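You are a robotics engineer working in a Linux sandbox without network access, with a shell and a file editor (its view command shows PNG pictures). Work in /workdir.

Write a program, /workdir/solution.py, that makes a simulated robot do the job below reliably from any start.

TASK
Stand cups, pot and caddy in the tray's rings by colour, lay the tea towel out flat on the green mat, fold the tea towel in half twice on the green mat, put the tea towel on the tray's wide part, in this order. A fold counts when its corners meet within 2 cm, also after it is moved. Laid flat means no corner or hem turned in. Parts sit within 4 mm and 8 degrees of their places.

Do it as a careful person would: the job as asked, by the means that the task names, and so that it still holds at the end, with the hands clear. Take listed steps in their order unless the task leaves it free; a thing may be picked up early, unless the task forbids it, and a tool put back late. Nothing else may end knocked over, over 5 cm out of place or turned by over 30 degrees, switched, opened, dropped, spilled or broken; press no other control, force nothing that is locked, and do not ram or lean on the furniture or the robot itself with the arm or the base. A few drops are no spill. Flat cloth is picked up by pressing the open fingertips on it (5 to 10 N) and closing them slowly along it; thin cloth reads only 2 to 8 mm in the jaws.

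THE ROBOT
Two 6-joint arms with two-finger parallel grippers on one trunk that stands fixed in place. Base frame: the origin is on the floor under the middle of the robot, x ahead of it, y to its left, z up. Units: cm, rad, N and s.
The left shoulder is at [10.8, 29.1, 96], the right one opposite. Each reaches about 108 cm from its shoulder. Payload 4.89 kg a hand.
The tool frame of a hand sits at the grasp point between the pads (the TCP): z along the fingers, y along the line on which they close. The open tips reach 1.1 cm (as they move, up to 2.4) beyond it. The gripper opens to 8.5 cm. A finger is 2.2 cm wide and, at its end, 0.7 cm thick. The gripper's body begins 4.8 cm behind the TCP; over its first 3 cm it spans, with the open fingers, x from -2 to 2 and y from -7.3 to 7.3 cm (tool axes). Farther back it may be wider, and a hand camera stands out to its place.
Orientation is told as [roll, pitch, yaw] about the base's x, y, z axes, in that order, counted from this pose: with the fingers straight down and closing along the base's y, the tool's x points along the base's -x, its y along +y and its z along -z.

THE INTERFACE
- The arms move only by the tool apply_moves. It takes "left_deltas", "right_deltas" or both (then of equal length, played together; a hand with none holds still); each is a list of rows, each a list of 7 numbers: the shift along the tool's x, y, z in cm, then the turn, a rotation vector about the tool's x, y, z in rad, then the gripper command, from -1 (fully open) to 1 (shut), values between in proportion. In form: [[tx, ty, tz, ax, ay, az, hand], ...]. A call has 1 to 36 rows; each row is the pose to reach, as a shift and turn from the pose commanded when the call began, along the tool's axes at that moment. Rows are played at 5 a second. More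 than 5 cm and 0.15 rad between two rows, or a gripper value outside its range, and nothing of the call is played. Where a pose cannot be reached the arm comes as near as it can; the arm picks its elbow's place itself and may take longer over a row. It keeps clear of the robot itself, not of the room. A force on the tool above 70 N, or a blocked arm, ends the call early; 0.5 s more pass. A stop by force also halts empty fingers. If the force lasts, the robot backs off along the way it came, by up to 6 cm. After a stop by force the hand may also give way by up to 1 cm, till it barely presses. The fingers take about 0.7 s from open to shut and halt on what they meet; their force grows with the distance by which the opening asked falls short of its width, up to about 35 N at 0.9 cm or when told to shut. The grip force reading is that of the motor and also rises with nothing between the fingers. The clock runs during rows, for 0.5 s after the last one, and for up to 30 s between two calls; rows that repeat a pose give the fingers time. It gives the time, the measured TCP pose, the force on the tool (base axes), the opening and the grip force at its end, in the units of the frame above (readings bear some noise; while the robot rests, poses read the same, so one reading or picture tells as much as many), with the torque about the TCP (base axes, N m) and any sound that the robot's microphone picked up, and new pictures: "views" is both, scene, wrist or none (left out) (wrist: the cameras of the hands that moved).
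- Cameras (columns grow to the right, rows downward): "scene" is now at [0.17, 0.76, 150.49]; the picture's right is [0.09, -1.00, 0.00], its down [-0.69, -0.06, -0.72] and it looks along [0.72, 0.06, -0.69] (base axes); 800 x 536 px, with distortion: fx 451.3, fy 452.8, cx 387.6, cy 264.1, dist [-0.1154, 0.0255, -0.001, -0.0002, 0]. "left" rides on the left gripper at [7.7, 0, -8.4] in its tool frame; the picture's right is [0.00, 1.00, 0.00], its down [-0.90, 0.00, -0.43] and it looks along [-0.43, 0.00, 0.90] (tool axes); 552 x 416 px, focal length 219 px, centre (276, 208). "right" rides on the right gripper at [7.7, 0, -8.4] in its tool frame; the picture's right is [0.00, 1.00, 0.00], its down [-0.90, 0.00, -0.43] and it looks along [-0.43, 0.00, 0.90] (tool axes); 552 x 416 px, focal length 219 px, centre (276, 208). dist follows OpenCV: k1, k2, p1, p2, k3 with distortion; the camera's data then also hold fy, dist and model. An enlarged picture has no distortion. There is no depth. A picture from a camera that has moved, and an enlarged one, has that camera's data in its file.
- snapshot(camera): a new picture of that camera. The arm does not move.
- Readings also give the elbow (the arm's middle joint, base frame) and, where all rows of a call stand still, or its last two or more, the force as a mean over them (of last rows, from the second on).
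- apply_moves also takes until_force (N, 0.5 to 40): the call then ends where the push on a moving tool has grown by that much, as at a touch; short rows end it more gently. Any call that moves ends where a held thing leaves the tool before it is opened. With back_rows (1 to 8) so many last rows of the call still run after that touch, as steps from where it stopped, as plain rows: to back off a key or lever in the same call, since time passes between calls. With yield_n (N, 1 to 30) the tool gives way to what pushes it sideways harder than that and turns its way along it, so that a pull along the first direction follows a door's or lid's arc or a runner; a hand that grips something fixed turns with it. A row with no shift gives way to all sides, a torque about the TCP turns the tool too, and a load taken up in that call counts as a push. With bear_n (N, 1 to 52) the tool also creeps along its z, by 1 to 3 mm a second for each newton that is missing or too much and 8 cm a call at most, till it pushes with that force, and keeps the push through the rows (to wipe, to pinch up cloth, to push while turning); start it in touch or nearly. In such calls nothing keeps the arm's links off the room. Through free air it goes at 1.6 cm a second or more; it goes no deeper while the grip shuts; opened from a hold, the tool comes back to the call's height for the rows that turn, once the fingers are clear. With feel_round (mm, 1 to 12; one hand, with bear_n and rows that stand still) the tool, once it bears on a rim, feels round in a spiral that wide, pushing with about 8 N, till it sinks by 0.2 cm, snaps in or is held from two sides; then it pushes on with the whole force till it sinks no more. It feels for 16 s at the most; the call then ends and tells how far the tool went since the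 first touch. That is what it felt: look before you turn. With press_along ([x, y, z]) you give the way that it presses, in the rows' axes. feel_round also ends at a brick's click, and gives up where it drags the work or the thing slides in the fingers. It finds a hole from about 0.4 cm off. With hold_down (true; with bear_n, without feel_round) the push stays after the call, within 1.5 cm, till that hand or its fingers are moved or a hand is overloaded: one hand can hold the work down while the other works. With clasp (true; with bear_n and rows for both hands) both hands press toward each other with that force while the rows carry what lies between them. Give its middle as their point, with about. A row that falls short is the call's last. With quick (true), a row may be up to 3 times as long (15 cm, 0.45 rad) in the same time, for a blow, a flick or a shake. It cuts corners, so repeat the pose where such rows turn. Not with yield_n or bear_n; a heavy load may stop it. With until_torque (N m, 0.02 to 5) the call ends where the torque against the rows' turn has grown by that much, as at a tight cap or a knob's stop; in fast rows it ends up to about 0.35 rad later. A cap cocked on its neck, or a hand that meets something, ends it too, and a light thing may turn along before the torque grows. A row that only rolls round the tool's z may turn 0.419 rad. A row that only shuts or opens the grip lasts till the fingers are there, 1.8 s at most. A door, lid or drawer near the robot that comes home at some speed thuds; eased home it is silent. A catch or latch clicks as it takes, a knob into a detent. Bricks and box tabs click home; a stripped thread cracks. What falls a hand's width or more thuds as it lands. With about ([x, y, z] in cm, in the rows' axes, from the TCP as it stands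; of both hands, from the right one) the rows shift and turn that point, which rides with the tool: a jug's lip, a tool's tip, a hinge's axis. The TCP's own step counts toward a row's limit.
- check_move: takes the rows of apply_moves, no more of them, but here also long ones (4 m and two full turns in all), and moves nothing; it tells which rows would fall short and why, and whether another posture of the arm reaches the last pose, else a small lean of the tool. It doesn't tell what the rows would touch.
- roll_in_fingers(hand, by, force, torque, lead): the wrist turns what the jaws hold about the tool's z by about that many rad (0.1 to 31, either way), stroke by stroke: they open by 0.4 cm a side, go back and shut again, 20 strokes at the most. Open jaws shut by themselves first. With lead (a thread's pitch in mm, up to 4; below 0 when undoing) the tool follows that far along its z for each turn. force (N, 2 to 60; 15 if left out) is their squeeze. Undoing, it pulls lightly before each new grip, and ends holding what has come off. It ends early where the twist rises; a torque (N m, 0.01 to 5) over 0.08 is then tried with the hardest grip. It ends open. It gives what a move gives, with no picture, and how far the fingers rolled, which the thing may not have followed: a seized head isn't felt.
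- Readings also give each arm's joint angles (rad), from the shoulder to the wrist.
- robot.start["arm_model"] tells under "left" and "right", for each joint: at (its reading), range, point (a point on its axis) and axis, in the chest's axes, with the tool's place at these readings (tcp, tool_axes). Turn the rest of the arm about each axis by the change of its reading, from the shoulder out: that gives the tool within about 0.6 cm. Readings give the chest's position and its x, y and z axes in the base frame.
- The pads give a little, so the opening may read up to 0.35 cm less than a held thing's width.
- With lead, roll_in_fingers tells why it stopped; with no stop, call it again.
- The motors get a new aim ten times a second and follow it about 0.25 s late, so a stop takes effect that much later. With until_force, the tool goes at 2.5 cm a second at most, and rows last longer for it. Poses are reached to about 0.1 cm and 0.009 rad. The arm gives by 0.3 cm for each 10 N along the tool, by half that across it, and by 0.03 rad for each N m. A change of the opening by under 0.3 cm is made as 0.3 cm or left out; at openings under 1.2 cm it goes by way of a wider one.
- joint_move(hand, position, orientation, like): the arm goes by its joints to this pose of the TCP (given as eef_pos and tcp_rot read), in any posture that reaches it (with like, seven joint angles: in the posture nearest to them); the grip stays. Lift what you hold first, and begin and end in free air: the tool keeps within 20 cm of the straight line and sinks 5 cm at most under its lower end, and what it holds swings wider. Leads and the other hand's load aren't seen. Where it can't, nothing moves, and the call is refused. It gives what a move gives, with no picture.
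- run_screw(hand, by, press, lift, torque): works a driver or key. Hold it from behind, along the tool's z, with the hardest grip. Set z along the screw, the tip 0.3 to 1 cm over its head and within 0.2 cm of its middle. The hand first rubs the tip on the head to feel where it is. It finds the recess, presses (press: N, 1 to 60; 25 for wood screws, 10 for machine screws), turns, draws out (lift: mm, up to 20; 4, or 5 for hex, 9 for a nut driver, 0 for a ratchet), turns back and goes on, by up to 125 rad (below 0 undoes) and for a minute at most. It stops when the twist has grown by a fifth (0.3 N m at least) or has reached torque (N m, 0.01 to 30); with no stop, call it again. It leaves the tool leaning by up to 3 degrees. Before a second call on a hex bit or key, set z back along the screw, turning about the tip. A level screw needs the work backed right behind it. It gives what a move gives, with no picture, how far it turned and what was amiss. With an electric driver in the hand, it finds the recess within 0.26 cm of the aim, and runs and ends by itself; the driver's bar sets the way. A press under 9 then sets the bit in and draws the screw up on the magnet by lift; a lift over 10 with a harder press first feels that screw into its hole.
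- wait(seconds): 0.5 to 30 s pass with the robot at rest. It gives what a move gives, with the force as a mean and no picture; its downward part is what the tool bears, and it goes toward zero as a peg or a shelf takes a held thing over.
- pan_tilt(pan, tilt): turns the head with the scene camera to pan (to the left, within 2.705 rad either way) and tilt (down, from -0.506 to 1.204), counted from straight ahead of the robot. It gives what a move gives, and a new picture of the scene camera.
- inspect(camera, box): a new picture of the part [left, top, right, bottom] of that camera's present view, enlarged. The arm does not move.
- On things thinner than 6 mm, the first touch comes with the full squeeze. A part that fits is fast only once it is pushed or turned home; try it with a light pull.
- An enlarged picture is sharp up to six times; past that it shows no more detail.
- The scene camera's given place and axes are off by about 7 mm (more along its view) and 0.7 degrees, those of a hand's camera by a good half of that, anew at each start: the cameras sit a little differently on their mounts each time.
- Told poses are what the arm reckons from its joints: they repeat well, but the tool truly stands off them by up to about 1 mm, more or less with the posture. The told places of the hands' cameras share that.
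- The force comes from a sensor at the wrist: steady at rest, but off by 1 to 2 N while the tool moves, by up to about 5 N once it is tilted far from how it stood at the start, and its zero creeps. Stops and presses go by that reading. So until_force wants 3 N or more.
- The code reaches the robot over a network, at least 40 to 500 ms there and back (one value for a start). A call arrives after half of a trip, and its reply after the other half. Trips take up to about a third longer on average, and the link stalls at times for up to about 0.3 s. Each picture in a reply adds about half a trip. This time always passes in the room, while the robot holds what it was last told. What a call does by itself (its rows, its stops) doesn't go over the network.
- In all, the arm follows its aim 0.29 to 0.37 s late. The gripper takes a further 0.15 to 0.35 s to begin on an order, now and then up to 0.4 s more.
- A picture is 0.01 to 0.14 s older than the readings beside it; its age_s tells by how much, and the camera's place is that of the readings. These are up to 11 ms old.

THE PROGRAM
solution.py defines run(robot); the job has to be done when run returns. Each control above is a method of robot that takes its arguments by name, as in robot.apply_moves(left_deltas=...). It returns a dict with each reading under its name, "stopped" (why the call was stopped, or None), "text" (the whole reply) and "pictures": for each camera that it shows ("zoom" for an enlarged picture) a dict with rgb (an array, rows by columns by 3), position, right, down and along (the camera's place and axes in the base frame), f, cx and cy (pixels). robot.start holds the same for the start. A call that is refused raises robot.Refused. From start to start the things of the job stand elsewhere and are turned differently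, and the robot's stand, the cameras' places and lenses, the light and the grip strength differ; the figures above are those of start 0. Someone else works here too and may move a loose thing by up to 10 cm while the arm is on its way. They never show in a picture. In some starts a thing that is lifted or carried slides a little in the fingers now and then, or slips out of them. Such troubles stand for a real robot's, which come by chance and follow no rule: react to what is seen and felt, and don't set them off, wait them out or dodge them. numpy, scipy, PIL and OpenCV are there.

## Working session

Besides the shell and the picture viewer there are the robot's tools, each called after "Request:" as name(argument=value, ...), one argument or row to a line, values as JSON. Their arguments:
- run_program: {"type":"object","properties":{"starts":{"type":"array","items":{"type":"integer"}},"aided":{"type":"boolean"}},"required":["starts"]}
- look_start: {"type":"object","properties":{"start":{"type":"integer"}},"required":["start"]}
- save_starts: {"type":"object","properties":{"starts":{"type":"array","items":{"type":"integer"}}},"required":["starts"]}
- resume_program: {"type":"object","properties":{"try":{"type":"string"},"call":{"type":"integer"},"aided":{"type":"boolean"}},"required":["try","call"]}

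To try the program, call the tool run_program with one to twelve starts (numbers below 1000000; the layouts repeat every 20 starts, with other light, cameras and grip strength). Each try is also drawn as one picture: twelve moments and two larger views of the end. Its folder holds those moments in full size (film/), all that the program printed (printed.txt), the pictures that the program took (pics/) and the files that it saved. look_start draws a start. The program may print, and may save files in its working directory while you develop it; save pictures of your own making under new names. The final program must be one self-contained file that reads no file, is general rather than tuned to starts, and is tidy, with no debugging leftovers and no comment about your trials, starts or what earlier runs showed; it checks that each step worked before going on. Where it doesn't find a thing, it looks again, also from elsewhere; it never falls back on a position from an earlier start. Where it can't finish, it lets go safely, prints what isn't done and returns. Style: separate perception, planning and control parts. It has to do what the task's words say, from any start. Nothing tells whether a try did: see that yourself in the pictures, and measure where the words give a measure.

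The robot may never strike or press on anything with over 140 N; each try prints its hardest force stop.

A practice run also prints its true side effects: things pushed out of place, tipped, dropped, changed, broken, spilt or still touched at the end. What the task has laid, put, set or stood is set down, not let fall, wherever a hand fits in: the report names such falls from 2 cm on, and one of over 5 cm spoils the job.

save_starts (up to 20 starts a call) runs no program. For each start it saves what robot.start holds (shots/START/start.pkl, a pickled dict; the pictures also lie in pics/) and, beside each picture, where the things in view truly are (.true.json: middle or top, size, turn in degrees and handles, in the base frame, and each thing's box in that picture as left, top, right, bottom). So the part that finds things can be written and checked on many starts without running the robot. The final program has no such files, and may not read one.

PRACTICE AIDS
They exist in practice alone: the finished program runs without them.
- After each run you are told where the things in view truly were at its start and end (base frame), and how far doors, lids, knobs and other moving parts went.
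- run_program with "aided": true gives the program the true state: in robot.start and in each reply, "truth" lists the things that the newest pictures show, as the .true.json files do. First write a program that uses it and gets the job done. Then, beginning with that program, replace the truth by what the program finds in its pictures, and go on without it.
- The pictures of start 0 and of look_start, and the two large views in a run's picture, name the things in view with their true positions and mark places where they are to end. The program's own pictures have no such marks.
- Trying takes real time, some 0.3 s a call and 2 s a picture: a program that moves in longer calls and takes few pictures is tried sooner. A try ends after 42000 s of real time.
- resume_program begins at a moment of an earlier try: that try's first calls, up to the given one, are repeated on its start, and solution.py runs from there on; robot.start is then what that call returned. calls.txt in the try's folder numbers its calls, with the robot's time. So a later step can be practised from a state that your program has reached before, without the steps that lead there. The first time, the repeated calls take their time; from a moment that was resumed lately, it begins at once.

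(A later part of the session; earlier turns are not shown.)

```bash
cd /workdir; cat src/26_things.py
```

```text
# ======================================================================================
# Perception: cups, pot, caddy and tray
# ======================================================================================

@dataclass(frozen=True)
class Kind:
    """A round thing: its body's profile, the circles seen on its top and the bands round its
    flank, all as (height, radius)."""
    name: str
    count: int
    has_colour: object
    height: float
    profile: tuple
    tops: tuple
    bands: tuple = ()

    @property
    def radius(self):
        return max(radius for _, radius in self.profile)


CUP = Kind("cup", 2, is_green, 5.2, ((0, 2.05), (0.6, 2.22), (2, 2.65), (3.5, 2.76), (5.13, 2.8)),
           ((5.13, 2.8), (5.13, 2.48)))
POT = Kind("pot", 1, is_white, 5.7,
           ((0, 2.33), (0.8, 2.55), (1.7, 2.68), (2.6, 2.72), (4.24, 2.62), (4.7, 1.6), (4.95, 0.5)),
           ((4.24, 2.62), (5.45, 0.61)), ((3.93, 2.58),))
CADDY = Kind("caddy", 1, is_red, 5.7, ((0, 2.33), (4.9, 2.45), (5.68, 2.45)),
             ((5.68, 2.45),), ((4.25, 2.45),))
KINDS = (CUP, POT, CADDY)


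@dataclass(eq=False)
class Thing:
    """Its axis points from foot to top; the score (up to 1) tells how well it fits the pictures."""
    kind: Kind
    foot: np.ndarray
    axis: np.ndarray
    score: float = 0.0

    @classmethod
    def around(cls, kind, middle, axis):
        return cls(kind, middle - kind.height / 2 * axis, axis)

    @property
    def middle(self):
        return self.foot + self.kind.height / 2 * self.axis

    @property
    def body(self):
        """A cloud of points on its flank."""
        return circles(self.foot, self.axis, self.kind.profile, 48)[0]

    @property
    def top_z(self):
        return max(self.body[:, 2].max(), self.foot[2] + self.kind.height * self.axis[2])

    @property
    def tilt(self):
        return math.acos(np.clip(self.axis[2], -1.0, 1.0))

    def overlaps(self, others):
        return any(distance(self.middle[:2], other.middle[:2]) < 4.2 for other in others)

    def lifted_to(self, z):
        """The thing with its lowest point at height z."""
        return self.moved((z - self.body[:, 2].min()) * UP)

    def moved(self, shift, rotation_vector=np.zeros(3)):
        """The thing after a shift and a turn about its middle."""
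        return Thing.around(self.kind, self.middle + shift, turn(rotation_vector) @ self.axis)

    def outline(self, view):
        """Points and tangents of the edges that a camera sees on it."""
        kind, camera_height = self.kind, (view.position - self.foot) @ self.axis
        parts = [silhouette(view, self.body, 40)]
        ends = kind.tops if camera_height > kind.height else kind.profile[:1] if camera_height < 0 else ()
        parts += [circles(self.foot, self.axis, [end], round(8 * end[1]) + 4) for end in ends]
        points, tangents = circles(self.foot, self.axis, kind.bands, 32)
        facing = np.cross(tangents, self.axis) @ unit(view.position - self.middle) > 0.6
        return joined(parts + [(points[facing], tangents[facing])])


@dataclass
class Tray:
    """The tray; `yaw` points from its rings to its wide part."""
    centre: np.ndarray
    yaw: float
    table_z: float

    HALF, WALL, HEIGHT, FLOOR = 14.2, 0.6, 1.95, 0.6
    RING_ROW, RING_PITCH, RING_HEIGHT, RING_RADII = 10.16, 6.8, 1.32, (2.51, 2.96)
    DIVIDER = (6.17, 6.67)

    @property
    def floor_z(self):
        return self.table_z + self.FLOOR

    @property
    def footprint(self):
        return Rectangle(self.centre, heading(self.yaw), 2 * self.HALF, 2 * self.HALF)

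    @property
    def wide_part(self):
        inner, divider = self.HALF - self.WALL, self.DIVIDER[0]
        return Rectangle(self.centre + (inner - divider) / 2 * heading(self.yaw),
                         left_of(heading(self.yaw)), 2 * inner, inner + divider)

    def seat(self, ring):
        """The middle of a ring's floor."""
        ahead = heading(self.yaw)
        return at_height(self.centre - self.RING_ROW * ahead
                         + (ring - 1.5) * self.RING_PITCH * left_of(ahead), self.floor_z)

    def room_to_walls(self, points):
        """How far points are from the walls and the row of rings, seen from above."""
        return np.maximum(-self.footprint.margin(points), self.wide_part.margin(points))

    def ground_at(self, xy):
        return self.floor_z if self.footprint.margin(xy) > 0 else self.table_z

    def outline(self, fine=True):
        """The top edges of rings and walls, or only their middle lines."""
        def edges_of(pair):
            return pair if fine else [np.mean(pair)]

        ahead = at_height(heading(self.yaw), 0.0)
        aside = np.cross(UP, ahead)
        top = at_height(self.centre, self.table_z + self.HEIGHT)
        rounds = [(self.RING_HEIGHT - self.FLOOR, radius) for radius in edges_of(self.RING_RADII)]
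        parts = [circles(self.seat(ring), UP, rounds, 24) for ring in range(4)]
        walls = [(sign * offset * out, run) for out, run in ((ahead, aside), (aside, ahead))
                 for sign in (-1, 1) for offset in edges_of((self.HALF - self.WALL, self.HALF))]
        walls += [(-offset * ahead, aside) for offset in edges_of(self.DIVIDER)]
        stations = np.linspace(-12, 12, 14)[:, None]
        parts += [(top + middle + stations * run, np.tile(run, (14, 1))) for middle, run in walls]
        return joined(parts)


def hidden_by(view, points, things):
    """Which points lie behind any of the things, as a camera sees them."""
    hidden = np.zeros(len(points), bool)
    for thing in things:
        for centre in thing.foot + np.arange(0.0, thing.kind.height + 0.6)[:, None] * thing.axis:
            share = (centre[2] - points[:, 2]) / (view.position[2] - points[:, 2])
            crossing = points + share[:, None] * (view.position - points)
            near = np.linalg.norm(crossing - centre, axis=1) < thing.kind.radius + 0.3
            hidden |= near & (share > 0)
    return hidden


def refine_tray(views, tray, things=(), reach=0.8):
    """The tray's exact pose near a guess, and how well it fits (0 to 1)."""
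    def posed(pose):
        return Tray(pose[:2], pose[2] / 10, tray.table_z)

    def outline_in(view, pose):
        points, tangents = posed(pose).outline()
        shown = ~hidden_by(view, points, things) & view.project(points)[1]
        return points[shown], tangents[shown]

    def moved(points, pose, change):
        pivot = at_height(pose[:2], 0.0)
        return (points - pivot) @ turn(change[2] / 10 * UP).T + pivot + at_height(change, 0.0)

    def best_near(edge_maps, pose, span, step):
        shifts, options = square_of_shifts(span, step), []
        for twist in np.arange(-span, span + step / 2, step):
            scores = best_agreement(edge_maps, lambda view: outline_in(view, pose + twist * UP),
                                    shifts)
            options.append((scores.max(), pose + shifts[np.argmax(scores)] + twist * UP))
        return max(options, key=lambda option: option[0])

    edge_maps = [Edges(view, at_height(tray.centre, tray.table_z), 0.05) for view in views]
    pose = best_near(edge_maps, np.r_[tray.centre, 10 * tray.yaw], reach, 0.1)[1]
    pose = fit_outline(edge_maps, outline_in, moved, pose, (0.18, 0.12))
    return posed(pose), best_near(edge_maps, pose, 0.0, 1.0)[0]


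def find_tray(views, low, high, z):
    """The tray within a region, or None."""
    tops = [TopView(view, low, high, z + 1.2, 0.5) for view in views]
    wood = np.mean([np.float32(is_wood(top.rgb) & top.seen) for top in tops], axis=0)
    inside, around = disc(27), disc(42) - np.pad(disc(36), 6)
    density = (cv2.filter2D(wood, -1, inside / inside.sum(), borderType=cv2.BORDER_CONSTANT)
               - cv2.filter2D(wood, -1, around / around.sum(), borderType=cv2.BORDER_CONSTANT) / 2)
    centre = tops[0].place(np.unravel_index(np.argmax(density), density.shape))
    edge_maps = [Edges(view, at_height(centre, z), 0.4) for view in views]
    shifts, options = square_of_shifts(6.0, 0.5), []
    for yaw in np.radians(np.arange(0, 360, 3)):
        outline = Tray(centre, yaw, z).outline(fine=False)
        scores = best_agreement(edge_maps, lambda view: outline, shifts)
        options.append((scores.max(), Tray(centre + shifts[np.argmax(scores), :2], yaw, z)))
    tray, fit = refine_tray(views, max(options, key=lambda option: option[0])[1])
    return tray if fit > 0.35 else None


def ring_kinds(views, tray):
    """The kind of thing whose colour each ring's floor has; None if they don't make the set."""
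    votes = np.zeros((4, len(KINDS)))
    for view, ring in itertools.product(views, range(4)):
        colours, seen = view.sample(view.rgb, tray.seat(ring) + square_of_shifts(1.0, 0.5))
        votes[ring] += [(kind.has_colour(colours) & seen).sum() for kind in KINDS]
    kinds = [KINDS[index] for index in np.argmax(votes, axis=1)]
    return kinds if all(kinds.count(kind) == kind.count for kind in KINDS) else None


def colour_share(views, thing, shifts=np.zeros((1, 3))):
    """How much of a thing's flank has its kind's colour in the views, for each shift of it."""
    matching, shown = np.zeros(len(shifts)), np.zeros(len(shifts))
    for view in views:
        aside = unit(np.cross(thing.axis, view.position - thing.middle))
        spots = np.array([thing.foot + 1.6 * np.cross(aside, thing.axis) + step * aside + z * thing.axis
                          for step in (-1.2, 0.0, 1.2) for z in (2.0, 3.3)])
        colours, seen = view.sample(view.rgb, spots[:, None] + shifts)
        matching += (thing.kind.has_colour(colours) & seen).sum(axis=0)
        shown += seen.sum(axis=0)
    return matching / np.maximum(shown, 6)


def colour_fill(views, thing):
    """How much of the inside of a thing's outline has its kind's colour in the views."""
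    matching, shown = 0, 0
    for view in views:
        rim = silhouette(view, thing.body, 24)[0]
        colours, seen = view.sample(view.rgb, np.vstack([thing.middle, 0.85 * rim + 0.15 * thing.middle]))
        matching, shown = matching + (thing.kind.has_colour(colours) & seen).sum(), shown + seen.sum()
    return matching / max(shown, 24)


def best_shifted(edge_maps, thing, shifts):
    """The thing at that of the shifts at which it fits best."""
    scores = best_agreement(edge_maps, thing.outline, shifts)
    return replace(thing.moved(shifts[np.argmax(scores)]), score=float(scores.max()))


def by_score(things):
    return sorted(things, key=lambda thing: -thing.score)


def fit_thing(edge_maps, thing, freedoms, reaches):
    """Fits a thing to the edges by motions that combine the freedoms (rows of shift and turn)."""
    def posed(amounts):
        return thing.moved(*np.split(amounts @ freedoms, 2))

    def moved(points, amounts, change):
        middle, (shift, rotation) = posed(amounts).middle, np.split(change @ freedoms, 2)
        return middle + shift + (points - middle) @ turn(rotation).T

    amounts = fit_outline(edge_maps, lambda view, amounts: posed(amounts).outline(view), moved,
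                          np.zeros(len(freedoms)), reaches)
    return best_shifted(edge_maps, posed(amounts), np.zeros((1, 3)))


def refine_place(views, thing, reach):
    """A thing's exact place near a guess that has its height and its axis right."""
    edge_maps = [Edges(view, thing.foot, 0.06) for view in views]
    return fit_thing(edge_maps, best_shifted(edge_maps, thing, square_of_shifts(reach, 0.1)),
                     np.eye(6)[:2], (0.2, 0.12))


def refine_pose(edge_maps, thing):
    """A thing's exact place and axis near a guess."""
    return fit_thing(edge_maps, thing, np.diag([1, 1, 1, 0.3, 0.3, 0.3]), (0.3, 0.2, 0.12))


def find_pose(views, rough, tray):
    """The exact pose, whichever way up, of a thing whose middle is roughly known.

    Its score is lowered if its colour doesn't fill its outline or if it can't be resting there.
    """
    def judged(thing):
        clearance = thing.body[:, 2].min() - tray.ground_at(thing.middle)
        belief = min(colour_fill(views, thing) / 0.75, 1.0) * (-0.8 < clearance < 3.5)
        return replace(thing, score=thing.score * belief)

    coarse, fine = ([Edges(view, rough.middle, grain) for view in views] for grain in (0.18, 0.06))
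    shifts = square_of_shifts(1.2, 0.4, (-0.8, -0.4, 0.0, 0.4, 0.8))
    guesses = by_score(best_shifted(coarse, Thing.around(rough.kind, rough.middle, axis), shifts)
                       for axis in directions(200))[:5]
    guesses += [best_shifted(coarse, Thing.around(rough.kind, guess.middle, -guess.axis), shifts)
                for guess in guesses[:2]]
    return judged(settled(views, by_score(judged(refine_pose(fine, guess)) for guess in guesses)[0], tray))


def refine_held(view, meant, closing):
    """The exact pose of a thing in the jaws. It may have slid down, and swung about their line."""
    def best_of(edge_maps, guesses, ways, *steps):
        shifts = np.array(list(itertools.product(*steps))) @ ways
        return by_score(best_shifted(edge_maps, guess, shifts) for guess in guesses)

    coarse, fine = ([Edges(view, meant.foot, grain)] for grain in (0.12, 0.06))
    ways = np.array([closing, UP, np.cross(closing, UP)])
    freedoms = np.block([[ways, np.zeros((3, 3))], [np.zeros(3), 0.3 * closing]])
    guess = best_of(fine, [meant], ways[:2], np.arange(-0.4, 0.41, 0.1), np.arange(-2.6, 0.61, 0.1))[0]
    slid = fit_thing(fine, guess, freedoms[:2], (0.2, 0.12))
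    guesses = best_of(coarse, [meant.moved(0.0, swing * closing) for swing in np.arange(-1.0, 1.01, 0.1)],
                      ways[1:], np.arange(-3.6, 0.61, 0.2), np.arange(-2.0, 2.01, 0.2))
    swung = by_score(fit_thing(fine, guess, freedoms, (0.2, 0.12)) for guess in guesses[:3])[0]
    return swung if swung.score > slid.score + 0.15 else slid


def search_poses(views, models, shifts, region, tray):
    """Rough poses in a region at which any of the models fits, the likeliest first.

    The models rest at the origin; they are tried at the shifts round the points of a grid.
    """
    (low, high), block, found = region, np.ptp(shifts[:, 0]), []
    edge_maps = [Edges(view, at_height((low + high) / 2, tray.table_z), 0.22) for view in views]
    for xy in itertools.product(*(np.arange(a + block / 2, b, block) for a, b in zip(low, high))):
        for model in models:
            thing = model.moved(at_height(xy, tray.ground_at(xy)))
            likely = shifts[colour_share(views, thing, shifts) > 0.45]
            if len(likely):
                found.append(best_shifted(edge_maps, thing, likely))
    return apart(found)[:models[0].kind.count + 4]


def apart(things):
    """The things by falling score, without those that overlap a better one."""
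    kept = []
    for thing in by_score(things):
        if not thing.overlaps(kept):
            kept.append(thing)
    return kept


def settled(views, thing, tray):
    """The thing exactly upright on the ground, unless the views plainly show that it leans."""
    foot = at_height(thing.middle, tray.ground_at(thing.middle))
    upright = refine_place(views, Thing(thing.kind, foot, UP), 0.8)
    leans = thing.tilt > 0.13 and thing.score > upright.score + 0.1 * min(thing.tilt, 1.2)
    return thing if leans else upright


def find_standing(views, region, tray):
    """The cups, pot and caddy that are plainly seen standing in a region."""
    roughs = [rough for kind in KINDS for rough in search_poses(
        views, [Thing(kind, np.zeros(3), UP)], square_of_shifts(2.4, 0.3), region, tray)]
    found = apart(settled(views, refine_pose([Edges(view, rough.middle, 0.06) for view in views], rough),
                          tray) for rough in roughs)
    found = [thing for thing in found if thing.score > 0.52 and thing.tilt < 0.3]
    return [thing for kind in KINDS
            for thing in [other for other in found if other.kind is kind][:kind.count]]


def find_likely(views, kind, region, tray, known):
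    """Poses, whichever way up, in which a missing thing may be; the likeliest first."""
    models = [Thing.around(kind, kind.radius * UP, axis) for axis in (UP, *directions(36)[2:18])]
    roughs = search_poses(views, models, square_of_shifts(3.2, 0.4, (0.0, 0.8)), region, tray)
    found = [find_pose(views, rough, tray) for rough in roughs if not rough.overlaps(known)]
    return [thing for thing in apart(found) if thing.score > 0.3 and not thing.overlaps(known)]
```

```bash
cd /workdir; cat src/72_tea_set.py
```

```text
# ======================================================================================
# The job: cups, pot and caddy into their rings
# ======================================================================================

@dataclass
class TeaSet:
    """The tray, the kind that each ring is meant for, and the things that were found."""
    table: Table
    tray: Tray
    kinds: list
    things: list
    towel_spots: np.ndarray

    def seated(self, ring):
        return next((thing for thing in self.things if thing.kind is self.kinds[ring] and thing.tilt < 0.1
                     and distance(thing.foot[:2], self.tray.seat(ring)[:2]) < 0.45), None)

    def missing(self, kind):
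        return kind.count - sum(thing.kind is kind for thing in self.things)

    def others(self, thing):
        return [other for other in self.things if other is not thing]

    def obstacles_for(self, thing):
        return Obstacles(self.tray, self.others(thing), self.towel_spots, self.table.farthest_x)

    @property
    def loose(self):
        seated = [self.seated(ring) for ring in range(4)]
        return [thing for thing in self.things if thing not in seated]


def view_table(rig, middle, corners, variant):
    """Views of a part of the table from the head and from two places of the left hand."""
    swing = 0.35 * (0, 1, -1)[variant % 3]
    rig.park(["left"])
    views = [rig.look("scene", corners)]
    for aside, yaw in ((8.0, swing - 0.5), (-8.0, swing + 0.5)):
        rig.go("left", rig.arms["left"].viewpoint(middle + (0, aside, 0), 38.0, yaw, 0.15))
        views.append(rig.look("left"))
    return views


def view_tray_side(rig, table, variant):
    corners = table.mat.centre + list(itertools.product((-28.0, 30.0), (15.0, 69.0)))
    return view_table(rig, at_height(table.mat.centre + (0.0, 39.0), table.z), at_height(corners, table.z), variant)


def seek_missing(rig, tea_set, views, region):
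    """Looks from close by at the places in a region where missing things may stand or lie."""
    def looked_at(guess):
        close_views = []
        for pose in close_viewpoints(rig.arms["left"], guess, tea_set.obstacles_for(None)):
            rig.go("left", pose)
            close_views.append(rig.look("left"))
        return find_pose(views + close_views, guess, tea_set.tray)

    for kind in filter(tea_set.missing, KINDS):
        found = []
        for guess in find_likely(views, kind, region, tea_set.tray, tea_set.things):
            found = apart(found + [looked_at(guess)])
            if sum(thing.score > 0.58 for thing in found) >= tea_set.missing(kind):
                break
        for thing in found:
            if tea_set.missing(kind) and thing.score > 0.46 and not thing.overlaps(tea_set.things):
                tea_set.things.append(thing)


def survey_tea_set(rig, table, variant, known=None):
    """Finds the tray and the things. Rings that things hide keep the kinds known before."""
    views = view_tray_side(rig, table, variant)
    tray, fit = refine_tray(views, known.tray, known.things) if known else (None, 0.0)
    tray = tray if fit > 0.5 else find_tray(views, *table.tray_side, table.z)
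    kinds = tray and (known.kinds if known else ring_kinds(views, tray))
    if not kinds:
        raise Trouble("the tray and its rings were not found")
    tea_set = TeaSet(table, tray, kinds, find_standing(views, table.tray_side, tray),
                     stripe_spots(views[0], *table.tray_side, table.z + 2.0))
    seek_missing(rig, tea_set, views, table.tray_side)
    if variant % 3 == 2 and any(map(tea_set.missing, KINDS)):
        views = view_table(rig, at_height(table.mat.centre, table.z), at_height(table.mat.corners(4.0), table.z), 0)
        seek_missing(rig, tea_set, views, table.other_side)
    return tea_set


def holds_thing(rig, kind):
    return rig.asked["left"] + 0.15 < rig.opening("left") < 2 * kind.radius + 0.2


def pick_up(rig, carry):
    """Looks at the thing from close by, grips it and lifts it to the carrying height."""
    def raised(height):
        return drawn_up(carry.grasp.pose(thing, carry.pick_spin), height)

    thing, name, width = carry.thing, carry.thing.kind.name, 2 * carry.thing.kind.radius
    rise = carry.obstacles.carried(thing).foot[2] - thing.foot[2]
    rig.preset(["left"], width + PICK_GAP)
    rig.go("left", raised(rise))
    view = rig.look("left")
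    seen = refine_place([view], thing, 1.0)
    if seen.score < 0.25 or colour_share([view], seen)[0] < 0.15:
        raise Trouble(f"the {name} is no longer where it was")
    thing.foot = seen.foot
    if rig.go_until_touch("left", raised(min(rise, 5.0)), raised(0.0), pace=0.5, force=6.0):
        raise Trouble(f"the fingers met something above the {name}")
    rig.grip(["left"], width - SQUEEZE)
    if not holds_thing(rig, thing.kind):
        raise Trouble(f"the {name} is not between the fingers")
    rig.carries_thing = True
    rig.go("left", raised(rise), pace=2.0)


def sight_ring(rig, tea_set, carry):
    """Notes from the hand's camera how the thing sits in the jaws and where the tray stands."""
    view, pose = rig.look("left"), rig.pose("left")
    held = refine_held(view, carry.grasp.held(carry.thing.kind, pose), pose.axes[:, 1])
    if held.score > 0.45:
        carry.grasp = Grasp.seen(held, pose)
    tray, fit = refine_tray([view], tea_set.tray, tea_set.others(carry.thing) + [held], reach=0.6)
    if fit < 0.35:
        raise Trouble("the tray is no longer where it was")
    tea_set.tray = tray


def lower_into_ring(rig, tea_set, carry, ring):
    """Steers the held thing over its ring by sight and lowers it till it stands on the floor."""
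    def over_seat(height):
        return carry.grasp.pose(Thing(kind, tea_set.tray.seat(ring) + height * UP, UP), carry.goal_spin)

    def on_floor():
        return carry.grasp.held(kind, rig.pose("left")).foot[2] < tea_set.tray.floor_z + 0.35

    kind, arm = carry.thing.kind, rig.arms["left"]
    sight_ring(rig, tea_set, carry)
    crowding = carry.obstacles.crowding(*arm.shape_at(over_seat(0.4), 2 * kind.radius - 0.2))
    if crowding == math.inf or not arm.reaches(over_seat(0.0), 0.3):
        raise Trouble(f"the {kind.name} has shifted in the fingers")
    for _ in range(2):
        rig.go("left", over_seat(6.0), over_seat(1.9), pace=1.5)
        sight_ring(rig, tea_set, carry)
        rig.go_until_touch("left", over_seat(1.3), over_seat(-0.7), pace=0.2)
        if not on_floor():
            rig.feel_for_hole("left")
        if on_floor() and holds_thing(rig, kind):
            return
    raise Trouble(f"the {kind.name} does not go into its ring")


def lower_onto_ground(rig, carry):
    rig.go_until_touch("left", carry.grasp.pose(carry.goal.moved(-0.5 * UP), carry.goal_spin), pace=0.4)


def let_go_of(rig, kind):
    rig.grip(["left"], 2 * kind.radius + RELEASE_GAP)
    rig.go("left", drawn_up(rig.pose("left"), CARRY_HEIGHT - Tray.FLOOR), pace=2.0)


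def carry_out(rig, carry, lower):
    """Picks a thing up, brings it over its goal, lowers it and lets go; or else puts it back."""
    pick_up(rig, carry)
    try:
        rig.go("left", *carry.path(rig.arms["left"])[1:], pace=STEADY)
        lower()
    except Trouble:
        if holds_thing(rig, carry.thing.kind):
            path = carry.way_back.path(rig.arms["left"])
            rig.rise(["left"], path[0].position[2])
            rig.go("left", *path[1:], pace=STEADY)
            lower_onto_ground(rig, carry.way_back)
            let_go_of(rig, carry.thing.kind)
        raise
    let_go_of(rig, carry.thing.kind)


def fill_ring(rig, tea_set, ring):
    """Brings the handiest loose thing of the ring's kind into the ring; tells whether it could."""
    goal = Thing(tea_set.kinds[ring], tea_set.tray.seat(ring), UP)
    carry = cheapest(plan_carry(rig.arms["left"], thing, goal, tea_set.obstacles_for(thing))
                     for thing in tea_set.loose if thing.kind is goal.kind)
    if carry:
        carry_out(rig, carry, lambda: lower_into_ring(rig, tea_set, carry, ring))
        carry.thing.foot, carry.thing.axis = tea_set.tray.seat(ring), UP
    return carry is not None


def make_way(rig, tea_set, ring):
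    """Takes aside onto the mat whatever keeps a ring from being filled: a thing that blocks it or
    has tipped over, else a neighbour of the wanted thing, else that thing itself."""
    def remoteness(thing):
        places = [tea_set.tray.seat(ring)] + [other.middle for other in wanted if other is not thing]
        return min(min(distance(thing.middle[:2], place[:2]) for place in places) + 2.0 * (thing not in loose),
                   5.0 if thing.tilt > 0.1 else 9.5 if thing in wanted else math.inf)

    table, kind, loose = tea_set.table, tea_set.kinds[ring], tea_set.loose
    wanted = [thing for thing in loose if thing.kind is kind]
    spots = np.array([table.near_x, table.left_y]) + list(itertools.product((10, 18, 26), (-6, -12)))
    for thing in sorted(tea_set.things if wanted else [], key=remoteness):
        carry = remoteness(thing) < 10.0 and plan_aside(rig.arms["left"], thing, spots,
                                                        tea_set.obstacles_for(thing))
        if carry:
            return carry_out(rig, carry, lambda: lower_onto_ground(rig, carry))
    raise Trouble(f"no {kind.name} was found within reach")


def seat_tea_set(rig, table, tea_set=None):
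    """Fills the rings until a fresh look shows each thing in its own; returns that look."""
    for attempt in range(16):
        try:
            tea_set = survey_tea_set(rig, table, attempt, tea_set)
            empty = [ring for ring in ring_order(rig.arms["left"], tea_set.tray)
                     if not tea_set.seated(ring)]
            if not empty:
                return tea_set
            for ring in empty:
                if not fill_ring(rig, tea_set, ring):
                    make_way(rig, tea_set, ring)
                    break
        except Trouble as trouble:
            print(f"Looking again: {trouble}.")
            rig.grip(["left"], min(max(rig.opening("left"), 2 * CUP.radius) + RELEASE_GAP, FULLY_OPEN))
        rig.rise(["left"], table.z + 22)
        rig.preset(["left"], FULLY_OPEN)
    raise Trouble("not all of the cups, pot and caddy could be stood in their rings")
```

```bash
cd /workdir; cat src/42_grasps.py src/40_reach.py
```

```text
# ======================================================================================
# Planning: how to carry a round thing
# ======================================================================================

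PAD_POINT = np.array([0.0, 0.0, 0.9])
CARRY_HEIGHT = 7.2
PICK_GAP, RELEASE_GAP, SQUEEZE = 1.6, 0.6, 0.7


@dataclass
class Grasp:
    """How a thing sits in the jaws: its middle in tool axes, and the angle about the closing line
    by which the fingers lean from its axis."""
    middle: np.ndarray
    lean: float

    @classmethod
    def planned(cls, kind, lean, shallow):
        """Pads at about half height, with the fingertips well above the thing's foot."""
        sine, cosine = math.sin(lean), math.cos(lean)
        above_middle = 1.95 + cosine + FINGER_HALF_WIDTH * abs(sine) - kind.height / 2
        return cls(PAD_POINT + shallow * UP + above_middle * np.array([sine, 0.0, cosine]), lean)

    @classmethod
    def seen(cls, thing, pose):
        x, _, z = -thing.axis @ pose.axes
        return cls((thing.middle - pose.position) @ pose.axes, math.atan2(x, z))

    def held(self, kind, pose):
        """The thing that a hand at this pose holds."""
        return Thing.around(kind, pose.place_of(self.middle),
                            -pose.axes @ (math.sin(self.lean), 0.0, math.cos(self.lean)))

    def pose(self, thing, spin):
        """The pose of a hand that holds the thing; spin is its yaw, were the thing upright."""
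        axes = turn(thing.tilt * unit(np.cross(UP, thing.axis))) @ Pose(UP, spin, self.lean * heading(spin)).axes
        return Pose.from_axes(thing.middle - axes @ self.middle, axes, spin)


def drawn_up(pose, height):
    """The pose raised in the plane of its jaws, so that they slide off what is between them."""
    way = UP - pose.axes[2, 1] * pose.axes[:, 1]
    return pose.shifted(height * way / way[2])


class Obstacles:
    """The tray, the things and the heaped towel, and the window sill beyond farthest_x."""

    def __init__(self, tray, things, towel_spots, farthest_x):
        self.tray, self.farthest_x = tray, farthest_x
        self.posts = np.array([[*(thing.middle + step * thing.axis)[:2], thing.kind.radius, thing.top_z]
                               for thing in things for step in (-1.6, 1.6)]).reshape(-1, 4)
        self.soft_posts = np.array([[*spot, 1.5, tray.table_z + 5.0]
                                    for spot in towel_spots]).reshape(-1, 4)

    @staticmethod
    def room(aside, above):
        return np.hypot(np.maximum(aside, 0), np.maximum(above, 0)) + np.minimum(
            np.maximum(aside, above), 0)

    def room_to_posts(self, posts, centres, radii):
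        aside = np.linalg.norm(centres[:, None, :2] - posts[:, :2], axis=2) - posts[:, 2]
        room = self.room(aside, centres[:, 2:] - posts[:, 3]) - np.reshape(radii, (-1, 1))
        return room.min(initial=math.inf)

    def room_round(self, spots, radius, posts=None):
        """How near something of that radius at any of the spots comes to a thing, seen from above."""
        return self.room_to_posts(self.posts if posts is None else posts,
                                  at_height(np.atleast_2d(spots), 0.0), radius)

    def carried(self, thing):
        """The thing at the height at which it is carried over them."""
        return thing.lifted_to(self.tray.table_z + CARRY_HEIGHT)

    def leave_room_for(self, pinch):
        """Whether a hand that pinches cloth is clear of the things and of the tray's walls."""
        centres, radii = hand_shape(pinch.opening)
        return (self.tray.room_to_walls(pinch.spot) > pinch.opening / 2 + 1.3
                and self.room_to_posts(self.posts, pinch.pose.place_of(centres), radii) > 0.5)

    def crowding(self, centres, radii):
        """A cost for how near some balls come to anything; infinite where they would touch."""
        heights = centres[:, 2] - self.tray.table_z
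        to_walls = self.room(self.tray.room_to_walls(centres), heights - Tray.HEIGHT)
        to_ground = heights - Tray.FLOOR * (self.tray.footprint.margin(centres) > 0)
        to_sill = self.room(self.farthest_x - centres[:, 0], 15.0 - heights)
        to_flats = (np.min([to_walls, to_ground, to_sill], axis=0) - radii).min()
        to_things = self.room_to_posts(self.posts, centres, radii)
        if min(to_things, to_flats) < 0.25:
            return math.inf
        return (0.5 / min(to_things, 1.8) + 0.1 / min(to_flats, 0.6)
                + 0.15 * max(0.0, -self.room_to_posts(self.soft_posts, centres, radii)))


@dataclass
class Carry:
    """A thing's way to a goal: the grasp, and the hand's spin at either end."""
    thing: Thing
    goal: Thing
    obstacles: Obstacles
    grasp: Grasp
    pick_spin: float
    goal_spin: float
    cost: float = 0.0

    @property
    def way_back(self):
        return Carry(self.goal, self.thing, self.obstacles, self.grasp, self.goal_spin, self.pick_spin)

    def path(self, arm):
        """The hand's poses from over the thing's place to over its goal, round the other things."""
        def pose_at(via):
            share = distance(first, via) / max(distance(first, via) + distance(via, last), 1.0)
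            return start.toward(end, share).shifted(at_height(via - first - share * (last - first), 0.0))

        def cost(via):
            spots, pose = np.vstack([np.linspace(first, via, 16), np.linspace(via, last, 16)]), pose_at(via)
            overlap = max(0.0, 0.5 - self.obstacles.room_round(spots, self.thing.kind.radius))
            free = arm.reaches(pose) and self.obstacles.crowding(*arm.shape_at(pose, FULLY_OPEN)) < math.inf
            return distance(first, via) + distance(via, last) + 12.0 * overlap + 100.0 * (not free)

        start, end = (self.grasp.pose(self.obstacles.carried(thing), spin)
                      for thing, spin in ((self.thing, self.pick_spin), (self.goal, self.goal_spin)))
        first, last = self.thing.middle[:2], self.goal.middle[:2]
        return [start, pose_at(min((first + last) / 2 + square_of_shifts(18.0, 3.0)[:, :2], key=cost)), end]


def spin_costs(arm, grasp, thing, gap, obstacles):
    """The spins with which a hand can have that grasp on a thing and lift it, each with its cost."""
    rise = obstacles.carried(thing).foot[2] - thing.foot[2]
    for spin in np.arange(-20, 21) * math.pi / 20 + math.remainder(angle_of(thing.axis), math.pi / 20):
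        pose = grasp.pose(thing, spin)
        lean, roll = np.linalg.norm(pose.lean), abs(pose.axes[2, 1])
        if lean < 1.15 and roll < 0.6 and all(arm.reaches(drawn_up(pose, z), 1.5) for z in (0.0, rise)):
            cost = obstacles.crowding(*arm.shape_at(pose, 2 * thing.kind.radius + gap))
            if cost < math.inf:
                yield spin, cost + 0.6 * lean ** 2 + roll + 0.04 * abs(spin)


def plan_carry(arm, thing, goal, obstacles):
    """The cheapest way to bring a thing to a goal, or None."""
    def least_cost(lean, shallow):
        return 0.5 * shallow + 0.6 * sum((abs(lean) - end.tilt) ** 2 for end in (thing, goal))

    if obstacles.room_round(goal.middle, thing.kind.radius) < 0.0:
        return None
    best = None
    for lean, shallow in sorted(itertools.product(np.arange(-2.6, 2.61, 0.1), (0.0, 0.6)),
                                key=lambda pair: least_cost(*pair)):
        if least_cost(lean, shallow) > (best.cost - 0.9 if best else 2.5):
            break
        grasp = Grasp.planned(thing.kind, lean, shallow)
        ends = itertools.product(spin_costs(arm, grasp, thing, PICK_GAP, obstacles),
                                 spin_costs(arm, grasp, goal, RELEASE_GAP, obstacles))
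        best = cheapest([best] + [
            Carry(thing, goal, obstacles, grasp, first, last, 0.5 * shallow + a + b + 0.06 * abs(first - last))
            for (first, a), (last, b) in ends])
    return best


def cheapest(plans):
    return min(filter(None, plans), key=lambda plan: plan.cost, default=None)


def close_viewpoints(arm, thing, obstacles):
    """Up to three poses that show a thing from close by, each from another side."""
    poses = []
    for yaw in (-1.2, 0.0, 1.2):
        options = (arm.viewpoint(thing.middle, 24.0, yaw, 0.1, lean * AHEAD) for lean in (0.0, 0.3, 0.6))
        poses += itertools.islice((pose for pose in options
                                   if obstacles.crowding(*arm.shape_at(pose, FULLY_OPEN)) < math.inf), 1)
    return poses


def plan_aside(arm, thing, spots, obstacles):
    """A way to stand a thing on the freest of some spots, or None. If the hand can't stand it up
    in one go, it lays it there with its foot pointing away, as it can take it best."""
    spot = max(spots, key=lambda spot: min(10.0, obstacles.room_round(spot, 0.0),
                                           obstacles.room_round(spot, 0.0, obstacles.soft_posts)))
    standing, lying = (Thing.around(thing.kind, at_height(spot, 0.0), axis).lifted_to(obstacles.tray.table_z)
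                       for axis in (UP, at_height(-arm.outward(spot), 0.0)))
    return plan_carry(arm, thing, standing, obstacles) or plan_carry(arm, thing, lying, obstacles)


def ring_order(arm, tray):
    """The rings along their row from the far end on, so that the hand needn't reach over any."""
    far_first = distance(tray.seat(0), arm.base) > distance(tray.seat(3), arm.base)
    return (0, 1, 2, 3) if far_first else (3, 2, 1, 0)


# ======================================================================================
# Planning: what the arms reach, and the hand's shape
# ======================================================================================

HANDS = ("left", "right")
CAMERA_PLACE = np.array([7.7, 0.0, -8.4])
CAMERA_AXES = np.array([[0.0, 1.0, 0.0], [-0.903, 0.0, -0.43], [-0.43, 0.0, 0.903]])
CAMERA_AIM = np.array([-0.243, 0.0, 0.97])
FINGER_HALF_WIDTH, FINGER_THICKNESS = 1.1, 0.75
NEAREST_TIP_X = 46.0  # any nearer, and a hand that points ahead has its wrist at the trunk


class Trouble(Exception):
    """A step cannot go on as it was planned."""


class Arm:
    """Which poses one arm can take, from the robot's description of its joints."""

    def __init__(self, start, hand):
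        model = start["arm_model"][hand]
        points, axes = np.array(model["point"], float), np.array(model["axis"], float)
        tcp, fingers = np.array(model["tcp"], float), np.array(model["tool_axes"][2], float)
        links = np.diff(points[[1, 3, 4]], axis=0)
        self.base = points[0] + start["chest position"]
        self.span = np.linalg.norm(np.cross(links, axes[1]), axis=1).sum()
        self.wrist_length = abs((points[6] - points[5]) @ axes[5])
        self.hand_length = (tcp - points[5]) @ fingers
        self.side_offset = (tcp - self.hand_length * fingers - points[0]) @ axes[1]
        self.roll_limit = model["range"][6][1] - 0.15
        self.turns_yaw = np.array([axes[0, 2], 0, 0, 0, 0, 0, axes[6, 2]])

    def rough_yaw(self, joint_angles):
        """The hand's yaw with its whole turns, which the orientation alone doesn't tell."""
        return float(self.turns_yaw @ joint_angles)

    def outward(self, place):
        return unit(place[:2] - self.base[:2])

    def wrist_at(self, pose):
        """Where the forearm meets the wrist, and the azimuth at which the arm reaches out."""
        fingers = pose.axes[:, 2]
        wrist = pose.position - self.hand_length * fingers
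        offset = wrist - self.base
        azimuth = angle_of(offset) - math.asin(self.side_offset / max(math.hypot(*offset[:2]), 20))
        return wrist - self.wrist_length * unit(np.cross(fingers, hinge_at(azimuth))), azimuth

    def reaches(self, pose, spare=1.2):
        forearm_end, azimuth = self.wrist_at(pose)
        stretch = np.linalg.norm(np.cross(forearm_end - self.base, hinge_at(azimuth)))
        return stretch < self.span - spare and abs(pose.yaw - azimuth) < self.roll_limit

    def shape_at(self, pose, opening):
        """The hand and the wrist as balls: their centres and radii."""
        (centres, radii), (forearm_end, azimuth) = hand_shape(opening), self.wrist_at(pose)
        housing = forearm_end - np.outer((0.0, self.side_offset), hinge_at(azimuth))
        return np.vstack([pose.place_of(centres), housing]), np.r_[radii, 6.0, 6.0]

    def placing(self, tool_point, place, yaw, lean=(0.0, 0.0)):
        """The pose that puts a tool point at a place, leaned outward as far as that takes."""
        for extra in np.arange(0.0, 1.2, 0.04):
            pose = Pose.placing(tool_point, place, yaw, lean + extra * self.outward(place))
            if self.reaches(pose):
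                return pose
        raise Trouble(f"{np.round(place)} is out of reach")

    def eased(self, pose):
        """The pose itself or, if it is a little too far, leaned outward about the fingertips."""
        if self.reaches(pose, 0.7):
            return pose
        return self.placing(SHUT_TIP, pose.place_of(SHUT_TIP), pose.yaw, pose.lean)

    def viewpoint(self, target, standoff, yaw=0.0, tilt=0.0, lean=(0.0, 0.0)):
        """A pose from which the hand's camera has the target in view, clear of the fingers."""
        return self.placing(CAMERA_PLACE + standoff * CAMERA_AIM, target, yaw, tilt * heading(yaw) + lean)


def hinge_at(azimuth):
    """The direction of the shoulder's and the elbow's axes."""
    return at_height(left_of(heading(azimuth)), 0.0)


def tip_reach(opening):
    """How far the fingertips stand out beyond the TCP."""
    return math.sqrt(5.7 ** 2 - (opening / 2 - 0.5) ** 2) - 3.3


SHUT_TIP = tip_reach(0.0) * UP


@functools.lru_cache
def hand_shape(opening):
    """The hand as balls in tool axes: their centres and radii."""
    tip, inner = tip_reach(opening), opening / 2
    balls = [(x, side * (inner + y), tip - back, 0.0) for side in (-1, 1)
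             for x in (-FINGER_HALF_WIDTH, 0.0, FINGER_HALF_WIDTH)
             for y in (0.0, FINGER_THICKNESS) for back in (0.0, 1.2, 2.4, 3.6)]
    balls += [(x, side * (inner + y), tip - back, 0.7) for side in (-1, 1) for x in (-0.7, 0.7)
              for y, back in ((1.0, 4.4), (1.8, 5.4), (2.4, 6.8))]
    balls += [(0.0, y, -6.8, 2.0) for y in np.linspace(-inner - 1, inner + 1, 5)]
    balls += [(0.0, 0.0, z, 4.2) for z in (-11.0, -15.0, -19.0)] + [(0.0, 0.0, -24.0, 6.0)]
    balls += [(CAMERA_PLACE[0], y, CAMERA_PLACE[2] - 1.0, 2.8) for y in (-1.0, 1.0)]
    balls = np.array(balls)
    return balls[:, :3], balls[:, 3]


def path_rows(paths, pace):
    """Poses for each row along the hands' paths, evenly spaced and gentle at both ends."""
    rows = {hand: [] for hand in paths}
    legs = len(next(iter(paths.values()))) - 1
    for leg in range(legs):
        ends = {hand: path[leg:leg + 2] for hand, path in paths.items()}
        count = math.ceil(max(max(distance(a.position, b.position) / pace, a.turn_to(b) / 0.14)
                              for a, b in ends.values()) + 1e-6)
        marks = list(np.arange(1.0, count + 1))
        if count > 1:
            marks = [0.4] * (leg == 0) + marks[:-1] + [count - 0.4] * (leg == legs - 1) + marks[-1:]
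        for hand, (a, b) in ends.items():
            rows[hand] += [a.toward(b, mark / count) for mark in marks]
    return rows
```

```bash
cd /workdir; cat src/47_tow.py src/76_folds.py src/90_run.py
```

```text
# ======================================================================================
# Planning: towing the folded towel into the tray. It stays low, since hanging would fan it out.
# ======================================================================================

TIPS_TO_MIDDLE, TOW_HEIGHT = 7.4, 2.0


class Tow:
    """The left hand's way with the packet's closed end, over the tray's rim and along its wide part.

    The packet comes in from the mat's side or, if the wide part points ahead, from the near side.
    A frame of the packet has its x toward the open end.
    """

    def __init__(self, arms, tray, edge_x, farthest_x):
        self.arms, self.edge_x, self.farthest_x = arms, edge_x, farthest_x
        place = tray.wide_part
        self.way = place.along * np.sign(place.along @ (AHEAD + LEFTWARD))
        self.goal = np.array([*(place.centre + 0.4 * heading(tray.yaw)), angle_of(self.way) - math.pi])
        self.from_near_side = self.way[0] > self.way[1]
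        self.first_x = distance(self.frame_before_tray(0.0)[:2], self.goal[:2]) - TIPS_TO_MIDDLE
        for swing in np.arange(0.0, 0.41, 0.05):
            self.grip = FaceGrip(tray.table_z, 0.0, swing, -1, self.goal)
            if self.from_near_side or all(self.suits(self.grip.pose(x, 3.0, pitch, 0.0))
                                          for x, pitch in ((self.first_x, 0.9), (-8.0, 1.55))):
                break

    def frame_before_tray(self, aside):
        """A frame on the table that is clear of the tray and in reach of both hands; on the way in,
        or that far to the right of it."""
        abreast = self.goal[:2] - aside * left_of(self.way)
        if self.from_near_side:
            run = np.clip((abreast[0] - self.edge_x - 10.5) / self.way[0], 24.0, 28.0)
        else:
            run = np.clip((abreast[1] + 3.0) / self.way[1], 29.0, 46.0)
        return np.array([*(abreast - run * self.way), self.goal[2]])

    def suits(self, pose):
        wrist_x = pose.place_of(-24.0 * UP)[0]
        return self.arms["left"].reaches(pose) and wrist_x < self.farthest_x - 6.0

    def station(self, grip, x, height, best_pitch):
        """A station with shut jaws, and the pitch nearest to the best that arm and room allow."""
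        for pitch in sorted(np.arange(0.9, 2.4, 0.05), key=lambda pitch: abs(pitch - best_pitch)):
            if self.suits(grip.pose(x, height, pitch, 0.0)):
                return x, height, pitch, 0.0
        raise Trouble("the tray's wide part is out of reach")

    def lining_up(self, held_y):
        """Both hands' paths that slide the packet from the table's edge to the way in."""
        pivot = (self.edge_x + 16.0, held_y)
        frames = [np.array([self.edge_x - 1.4 + TIPS_TO_MIDDLE, held_y, 0.0]),
                  *np.linspace((*pivot, 0.0), (*pivot, self.goal[2]), 9),
                  *map(self.frame_before_tray, (22.0, 11.0, 0.0) if self.from_near_side else (0.0,))]
        grips = [replace(self.grip, frame=frame) for frame in frames]
        holding = [grip.pose(*self.station(grip, -TIPS_TO_MIDDLE, TOW_HEIGHT, 1.1)) for grip in grips]
        arm = self.arms["right"]
        for slant in np.arange(0.5, 1.0, 0.1):
            pressing = [fingertips_on(4.5 * AHEAD, self.grip.table_z + 0.3, math.pi / 2,
                                      slant * left_of(heading(frame[2])) @ arm.outward(frame),
                                      WIDE_OPENING).taken_along(frame) for frame in frames]
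            if all(can_set_down(arm, pose) for pose in pressing):
                return {"left": holding, "right": pressing}
        raise Trouble("the place before the tray is out of reach")

    def towing(self):
        """Stations from before the tray, over its rim, to where the packet lies in the middle."""
        return [self.station(self.grip, *station) for station in (
            (self.first_x - 0.5, 3.0, 1.1), (min(18.6, self.first_x - 1.5), 5.5, 1.2), (11.6, 5.5, 1.3),
            (6.6, 2.6, 1.55), (-3.4, 2.1, 1.55), (-6.0, TOW_HEIGHT, 1.55))]

    def letting_go(self):
        """Stations that open the jaws and wipe the held flap down with the trailing finger."""
        x, _, pitch, _ = self.towing()[-1]
        opened = self.station(self.grip, x - PARTED, 3.0, pitch)[2]
        last = self.station(self.grip, x - PARTED - 3.2, 3.0, 1.9)[2]
        shut, parted = np.array([x, TOW_HEIGHT, pitch, 0.0]), np.array([x, 2.6, opened, PARTED])
        trailing = [*(shut + share * (parted - shut) for share in (0.47, 0.47, 0.47, 0.65, 0.85, 1.0)),
                    *np.linspace(parted, (x - 2.6, 2.6, last, PARTED), 9),
                    *np.linspace((x - 2.9, 2.3, last, PARTED), (x - 3.4, 1.5, last, PARTED), 4)]
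        return [(x - opening * math.sin(pitch), height - opening * math.cos(pitch), pitch, opening)
                for x, height, pitch, opening in trailing]


# ======================================================================================
# The job: folding the towel in half twice
# ======================================================================================

def fold_first(rig, table, flat):
    """Halves the towel's length: lifts it by its middle line so that the halves hang together,
    and lays them out with the crease on the left. Returns a new look at it.

    The hands lean with the cloth: round a sharp bend at the fingers, the halves would shift.
    """
    pinches = plan_crease(rig.arms, flat, table.z)
    take_cloth(rig, pinches, table.clear_z)
    hold, hang, lean = Hold(pinches), TOWEL_LENGTH / 2 - 0.7, 0.6
    hold.span -= 0.2
    travel, x, base = hang + 10.5, flat_middle(table)[0] - 1.5, rig.arms["right"].base
    in_reach = base[1] + math.sqrt(max(88.0 ** 2 - (x + hold.span / 2 - base[0]) ** 2, 0.0))
    first = np.array([x, np.clip(in_reach, table.mat.centre[1], table.left_y - 6.0) - travel])
    carry_cloth(rig, hold.paths(hold.lifting(first, math.pi, table.z, hang + 2.8)), STEADY)
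    carry_cloth(rig, hold.paths([
        (first + gone * LEFTWARD, table.z + height, math.pi, -lean * min(gone / hang, 1.0) * LEFTWARD)
        for gone, height in laying_track(hang, travel, 1.0 + lean)[1:]]), 2.5)
    release_cloth(rig, HANDS, table.clear_z)
    half = look_at_mat(rig, table)
    if not half.is_folded_to(TOWEL_WIDTH, TOWEL_LENGTH / 2, 1.2):
        raise Trouble("the towel's corners do not meet after the first fold")
    for corner in half.corners[:2]:
        scoop_cloth(rig, {"right": plan_scoop(rig.arms["right"], corner, table.z + 0.5)}, table.clear_z)
    return half


def grip_near_hems(rig, table, half):
    """Slides the half-folded towel till its near hems hang over the table's edge and takes both
    by their faces, which a pinch from above can't. Returns the grips."""
    goal = np.array([table.edge_x - OVERHANG + TOWEL_WIDTH,
                     min(table.left_y - 2.0 - TOWEL_LENGTH / 4, 0.0)])
    for _ in range(5):
        if half.area < 0.3 * TOWEL_AREA or abs(half.quadrangle.breadths[0] - TOWEL_LENGTH / 2) > 1.5:
            break
        outline = half.quadrangle
        if (np.abs(outline.point(1, 0) - goal) > (0.6, 2.0)).any() or abs(outline.heading) > 0.035:
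            half = hang_over_edge(rig, table, half, goal[1])
            continue
        grips = plan_hem_grips(outline.point(-1, 0)[1], outline.breadths[1] - 4.6, table.z)
        if take_hem(rig, grips, hem_approach(table.edge_x, OVERHANG + 0.1, 2.7, 0.42), table.clear_z):
            return grips
        half = look_at_mat(rig, table)
    raise Trouble("the half-folded towel's hems could not be gripped")


def sight_far_corner(rig, table, hand, expected):
    """Where the far corner lies ahead of a hand that has the near one in the air."""
    axes = np.array([AHEAD, SIDE[hand] * LEFTWARD])
    patch = Rectangle(expected - (1.0, 1.2) @ axes, AHEAD, 12.0, 8.0)
    view = rig.look(hand, at_height(patch.corners(1.0), table.z))
    ahead, outward = axes @ (TowelView(view, patch, table.z + 0.15, is_green).outline - expected).T
    hem, side = ahead[outward < -1.2], outward[ahead > -4.0]
    if min(len(hem), len(side)) == 0 or max(abs(hem.max()), 1.5 * abs(side.max())) > 3.0:
        return expected
    return expected + [np.median(edge[edge > edge.max() - 0.8]) for edge in (hem, side)] @ axes


def fold_second(rig, table, half):
    """Halves the towel's width: carries the near hems over to the far ones. Returns a new look.

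    Drawn taut toward the robot, the cloth's length up to the far hem tells how much of it the
    jaws hold. The open end's layers may lie a little apart; then their middle counts.
    """
    layers_apart = np.array([0.0, max(half.quadrangle.depths[0] - half.quadrangle.depths[1], 0.0)])
    grips = grip_near_hems(rig, table, half)
    taut_x, usual_length = max(table.edge_x - 6.2, NEAREST_TIP_X), TOWEL_WIDTH - 3.4
    carry_cloth(rig, grip_paths(grips, [(taut_x, 3.0, 0.95, 0.0)]), GENTLE)
    stretch = pull_taut(rig, TOWEL_LENGTH / 2, 0.15) - 0.5 - grips["left"].lane + grips["right"].lane
    for hand, grip in grips.items():
        grip.lane += SIDE[hand] * stretch / 2
    crease_x, radius = taut_x + usual_length - TOWEL_WIDTH / 2, usual_length + 0.9 - TOWEL_WIDTH / 2
    carry_cloth(rig, grip_paths(grips, [(crease_x - 0.58 * radius, 0.58 * radius, 1.1, 0.0),
                                        (crease_x, 0.95 * radius, 1.55, 0.0)]), 1.5)
    expected = np.array([(taut_x + usual_length, grips[hand].lane + 2.0 * SIDE[hand]) for hand in HANDS])
    far = np.array([sight_far_corner(rig, table, *pair) for pair in zip(HANDS, expected)])
    for grip in grips.values():
        grip.lane += (far - expected)[1, 1]
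    far_x = far[:, 0] - layers_apart / 2
    last_x = 2 * far_x - taut_x - TOWEL_WIDTH + 0.1
    pitch = steepest_pitch(rig.arms, grips, last_x, 1.9, 2.15)
    carry_cloth(rig, grip_paths(grips, [(last_x - 0.4 * radius, 0.6 * radius, min(pitch, 1.9), 0.0),
                                        (last_x, 1.9, pitch, 0.0)]), 1.2)
    opening, wiping = hem_release(last_x, pitch, far_x)
    work_jaws(rig, grips, opening)
    rig.move(grip_paths(grips, wiping), 0.35)
    rig.rise(HANDS, table.clear_z)
    packet = look_at_mat(rig, table)
    if not packet.is_folded_to(TOWEL_LENGTH / 2, TOWEL_WIDTH / 2, 1.2):
        raise Trouble("the towel's corners do not meet after the second fold")
    return packet


# ======================================================================================
# The job: putting the folded towel on the tray
# ======================================================================================

def sight_tray(rig, table, tea_set):
    """Looks with the head whether the tray still stands where it did, and notes it if not."""
    view = rig.look("scene", at_height(tea_set.tray.footprint.corners(8.0), table.z))
    if refine_tray([view], tea_set.tray, tea_set.things)[1] < 0.35:
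        tea_set.tray = find_tray([view], *table.tray_side, table.z) or tea_set.tray


def grip_closed_end(rig, table, packet, swing):
    """Turns and slides the packet till its closed end hangs over the table's edge, and takes that
    end by its faces. A pinch would raise a pleat and let the layers shift. Returns the grip."""
    middle, angle = packet.quadrangle.point(0, 0), packet.quadrangle.bearing - math.pi
    goal_x = table.edge_x - PACKET_OVERHANG + TOWEL_LENGTH / 4
    for _ in range(5):
        if abs(middle[0] - goal_x) > 0.7 or abs(angle) > 0.06:
            stroke = plan_packet_overhang(rig.arms["left"], middle, angle, table.edge_x, table.z + 0.3)
            slide_cloth(rig, {"left": stroke}, WIDE_OPENING, table.clear_z)
        else:
            grip = FaceGrip(table.z, middle[1], swing, -1)
            approach = hem_approach(table.edge_x, PACKET_OVERHANG, 1.9, 0.33)
            if take_hem(rig, {"left": grip}, approach, table.clear_z):
                return grip
        packet = look_at_mat(rig, table)
        if packet.area < 0.1 * TOWEL_AREA or abs(packet.quadrangle.breadths[0] - TOWEL_WIDTH / 2) > 1.5:
            break
        angle = packet.quadrangle.heading
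        middle = packet.quadrangle.point(1, 0) - TOWEL_LENGTH / 4 * heading(angle)
    raise Trouble("the folded towel could not be gripped")


def look_at_wide_part(rig, tray):
    place = tray.wide_part
    rig.preset(["left"], FULLY_OPEN)
    rig.go("left", rig.arms["left"].viewpoint(at_height(place.centre, tray.floor_z), 38.0))
    return TowelView(rig.look("left", at_height(place.corners(2.0), tray.floor_z)), place,
                     tray.floor_z + 0.2, is_brownish)


def put_on_tray(rig, table, tea_set, packet):
    rig.park(HANDS)
    sight_tray(rig, table, tea_set)
    tow = Tow(rig.arms, tea_set.tray, table.edge_x, table.farthest_x)
    held_y = grip_closed_end(rig, table, packet, tow.grip.swing).lane
    slide_held_cloth(rig, tow.lining_up(held_y), table.clear_z)
    carry_cloth(rig, grip_paths({"left": tow.grip}, tow.towing()), 1.2)
    work_jaws(rig, {"left": tow.grip}, tow.letting_go())
    release_cloth(rig, ["left"], table.clear_z)
    if not look_at_wide_part(rig, tea_set.tray).is_folded_to(TOWEL_LENGTH / 2, TOWEL_WIDTH / 2, 1.3):
        raise Trouble("the towel does not lie folded on the tray")


def fold_onto_tray(rig, table, tea_set):
    """Spreads, folds and moves the towel; begins anew if a fold or the move goes wrong."""
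    for _ in range(8):
        flat = lay_flat(rig, table, tea_set)
        try:
            packet = fold_second(rig, table, fold_first(rig, table, flat))
            put_on_tray(rig, table, tea_set, packet)
            return
        except Trouble as trouble:
            print(f"Beginning anew with the towel: {trouble}.")
            free_hands(rig, table)
    raise Trouble("the towel could not be folded and put on the tray")


# ======================================================================================
# The job as a whole
# ======================================================================================

def withdraw(rig):
    """Opens the jaws where they are and takes the hands up and away."""
    for hand in HANDS:
        try:
            if rig.asked[hand] < rig.opening(hand) - 0.07:
                rig.grip([hand], min(rig.opening(hand) + 2.0, FULLY_OPEN))
            rig.rise([hand], PARKED[hand].position[2] - 10.0)
            rig.park([hand])
        except Trouble as trouble:
            print(f"The {hand} hand could not be taken away: {trouble}.")


def run(robot):
    rig = Rig(robot)
    to_do = ["stand cups, pot and caddy in their rings",
             "spread the towel, fold it twice and put it on the tray",
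             "make sure that cups, pot and caddy still stand in their rings"]
    try:
        table = measure_table(rig)
        tea_set = seat_tea_set(rig, table)
        del to_do[0]
        fold_onto_tray(rig, table, tea_set)
        del to_do[0]
        seat_tea_set(rig, table, tea_set)
        print("Done.")
    except Trouble as trouble:
        print(f"Stopped: {trouble}. Not done: {'; '.join(to_do)}.")
    withdraw(rig)
```

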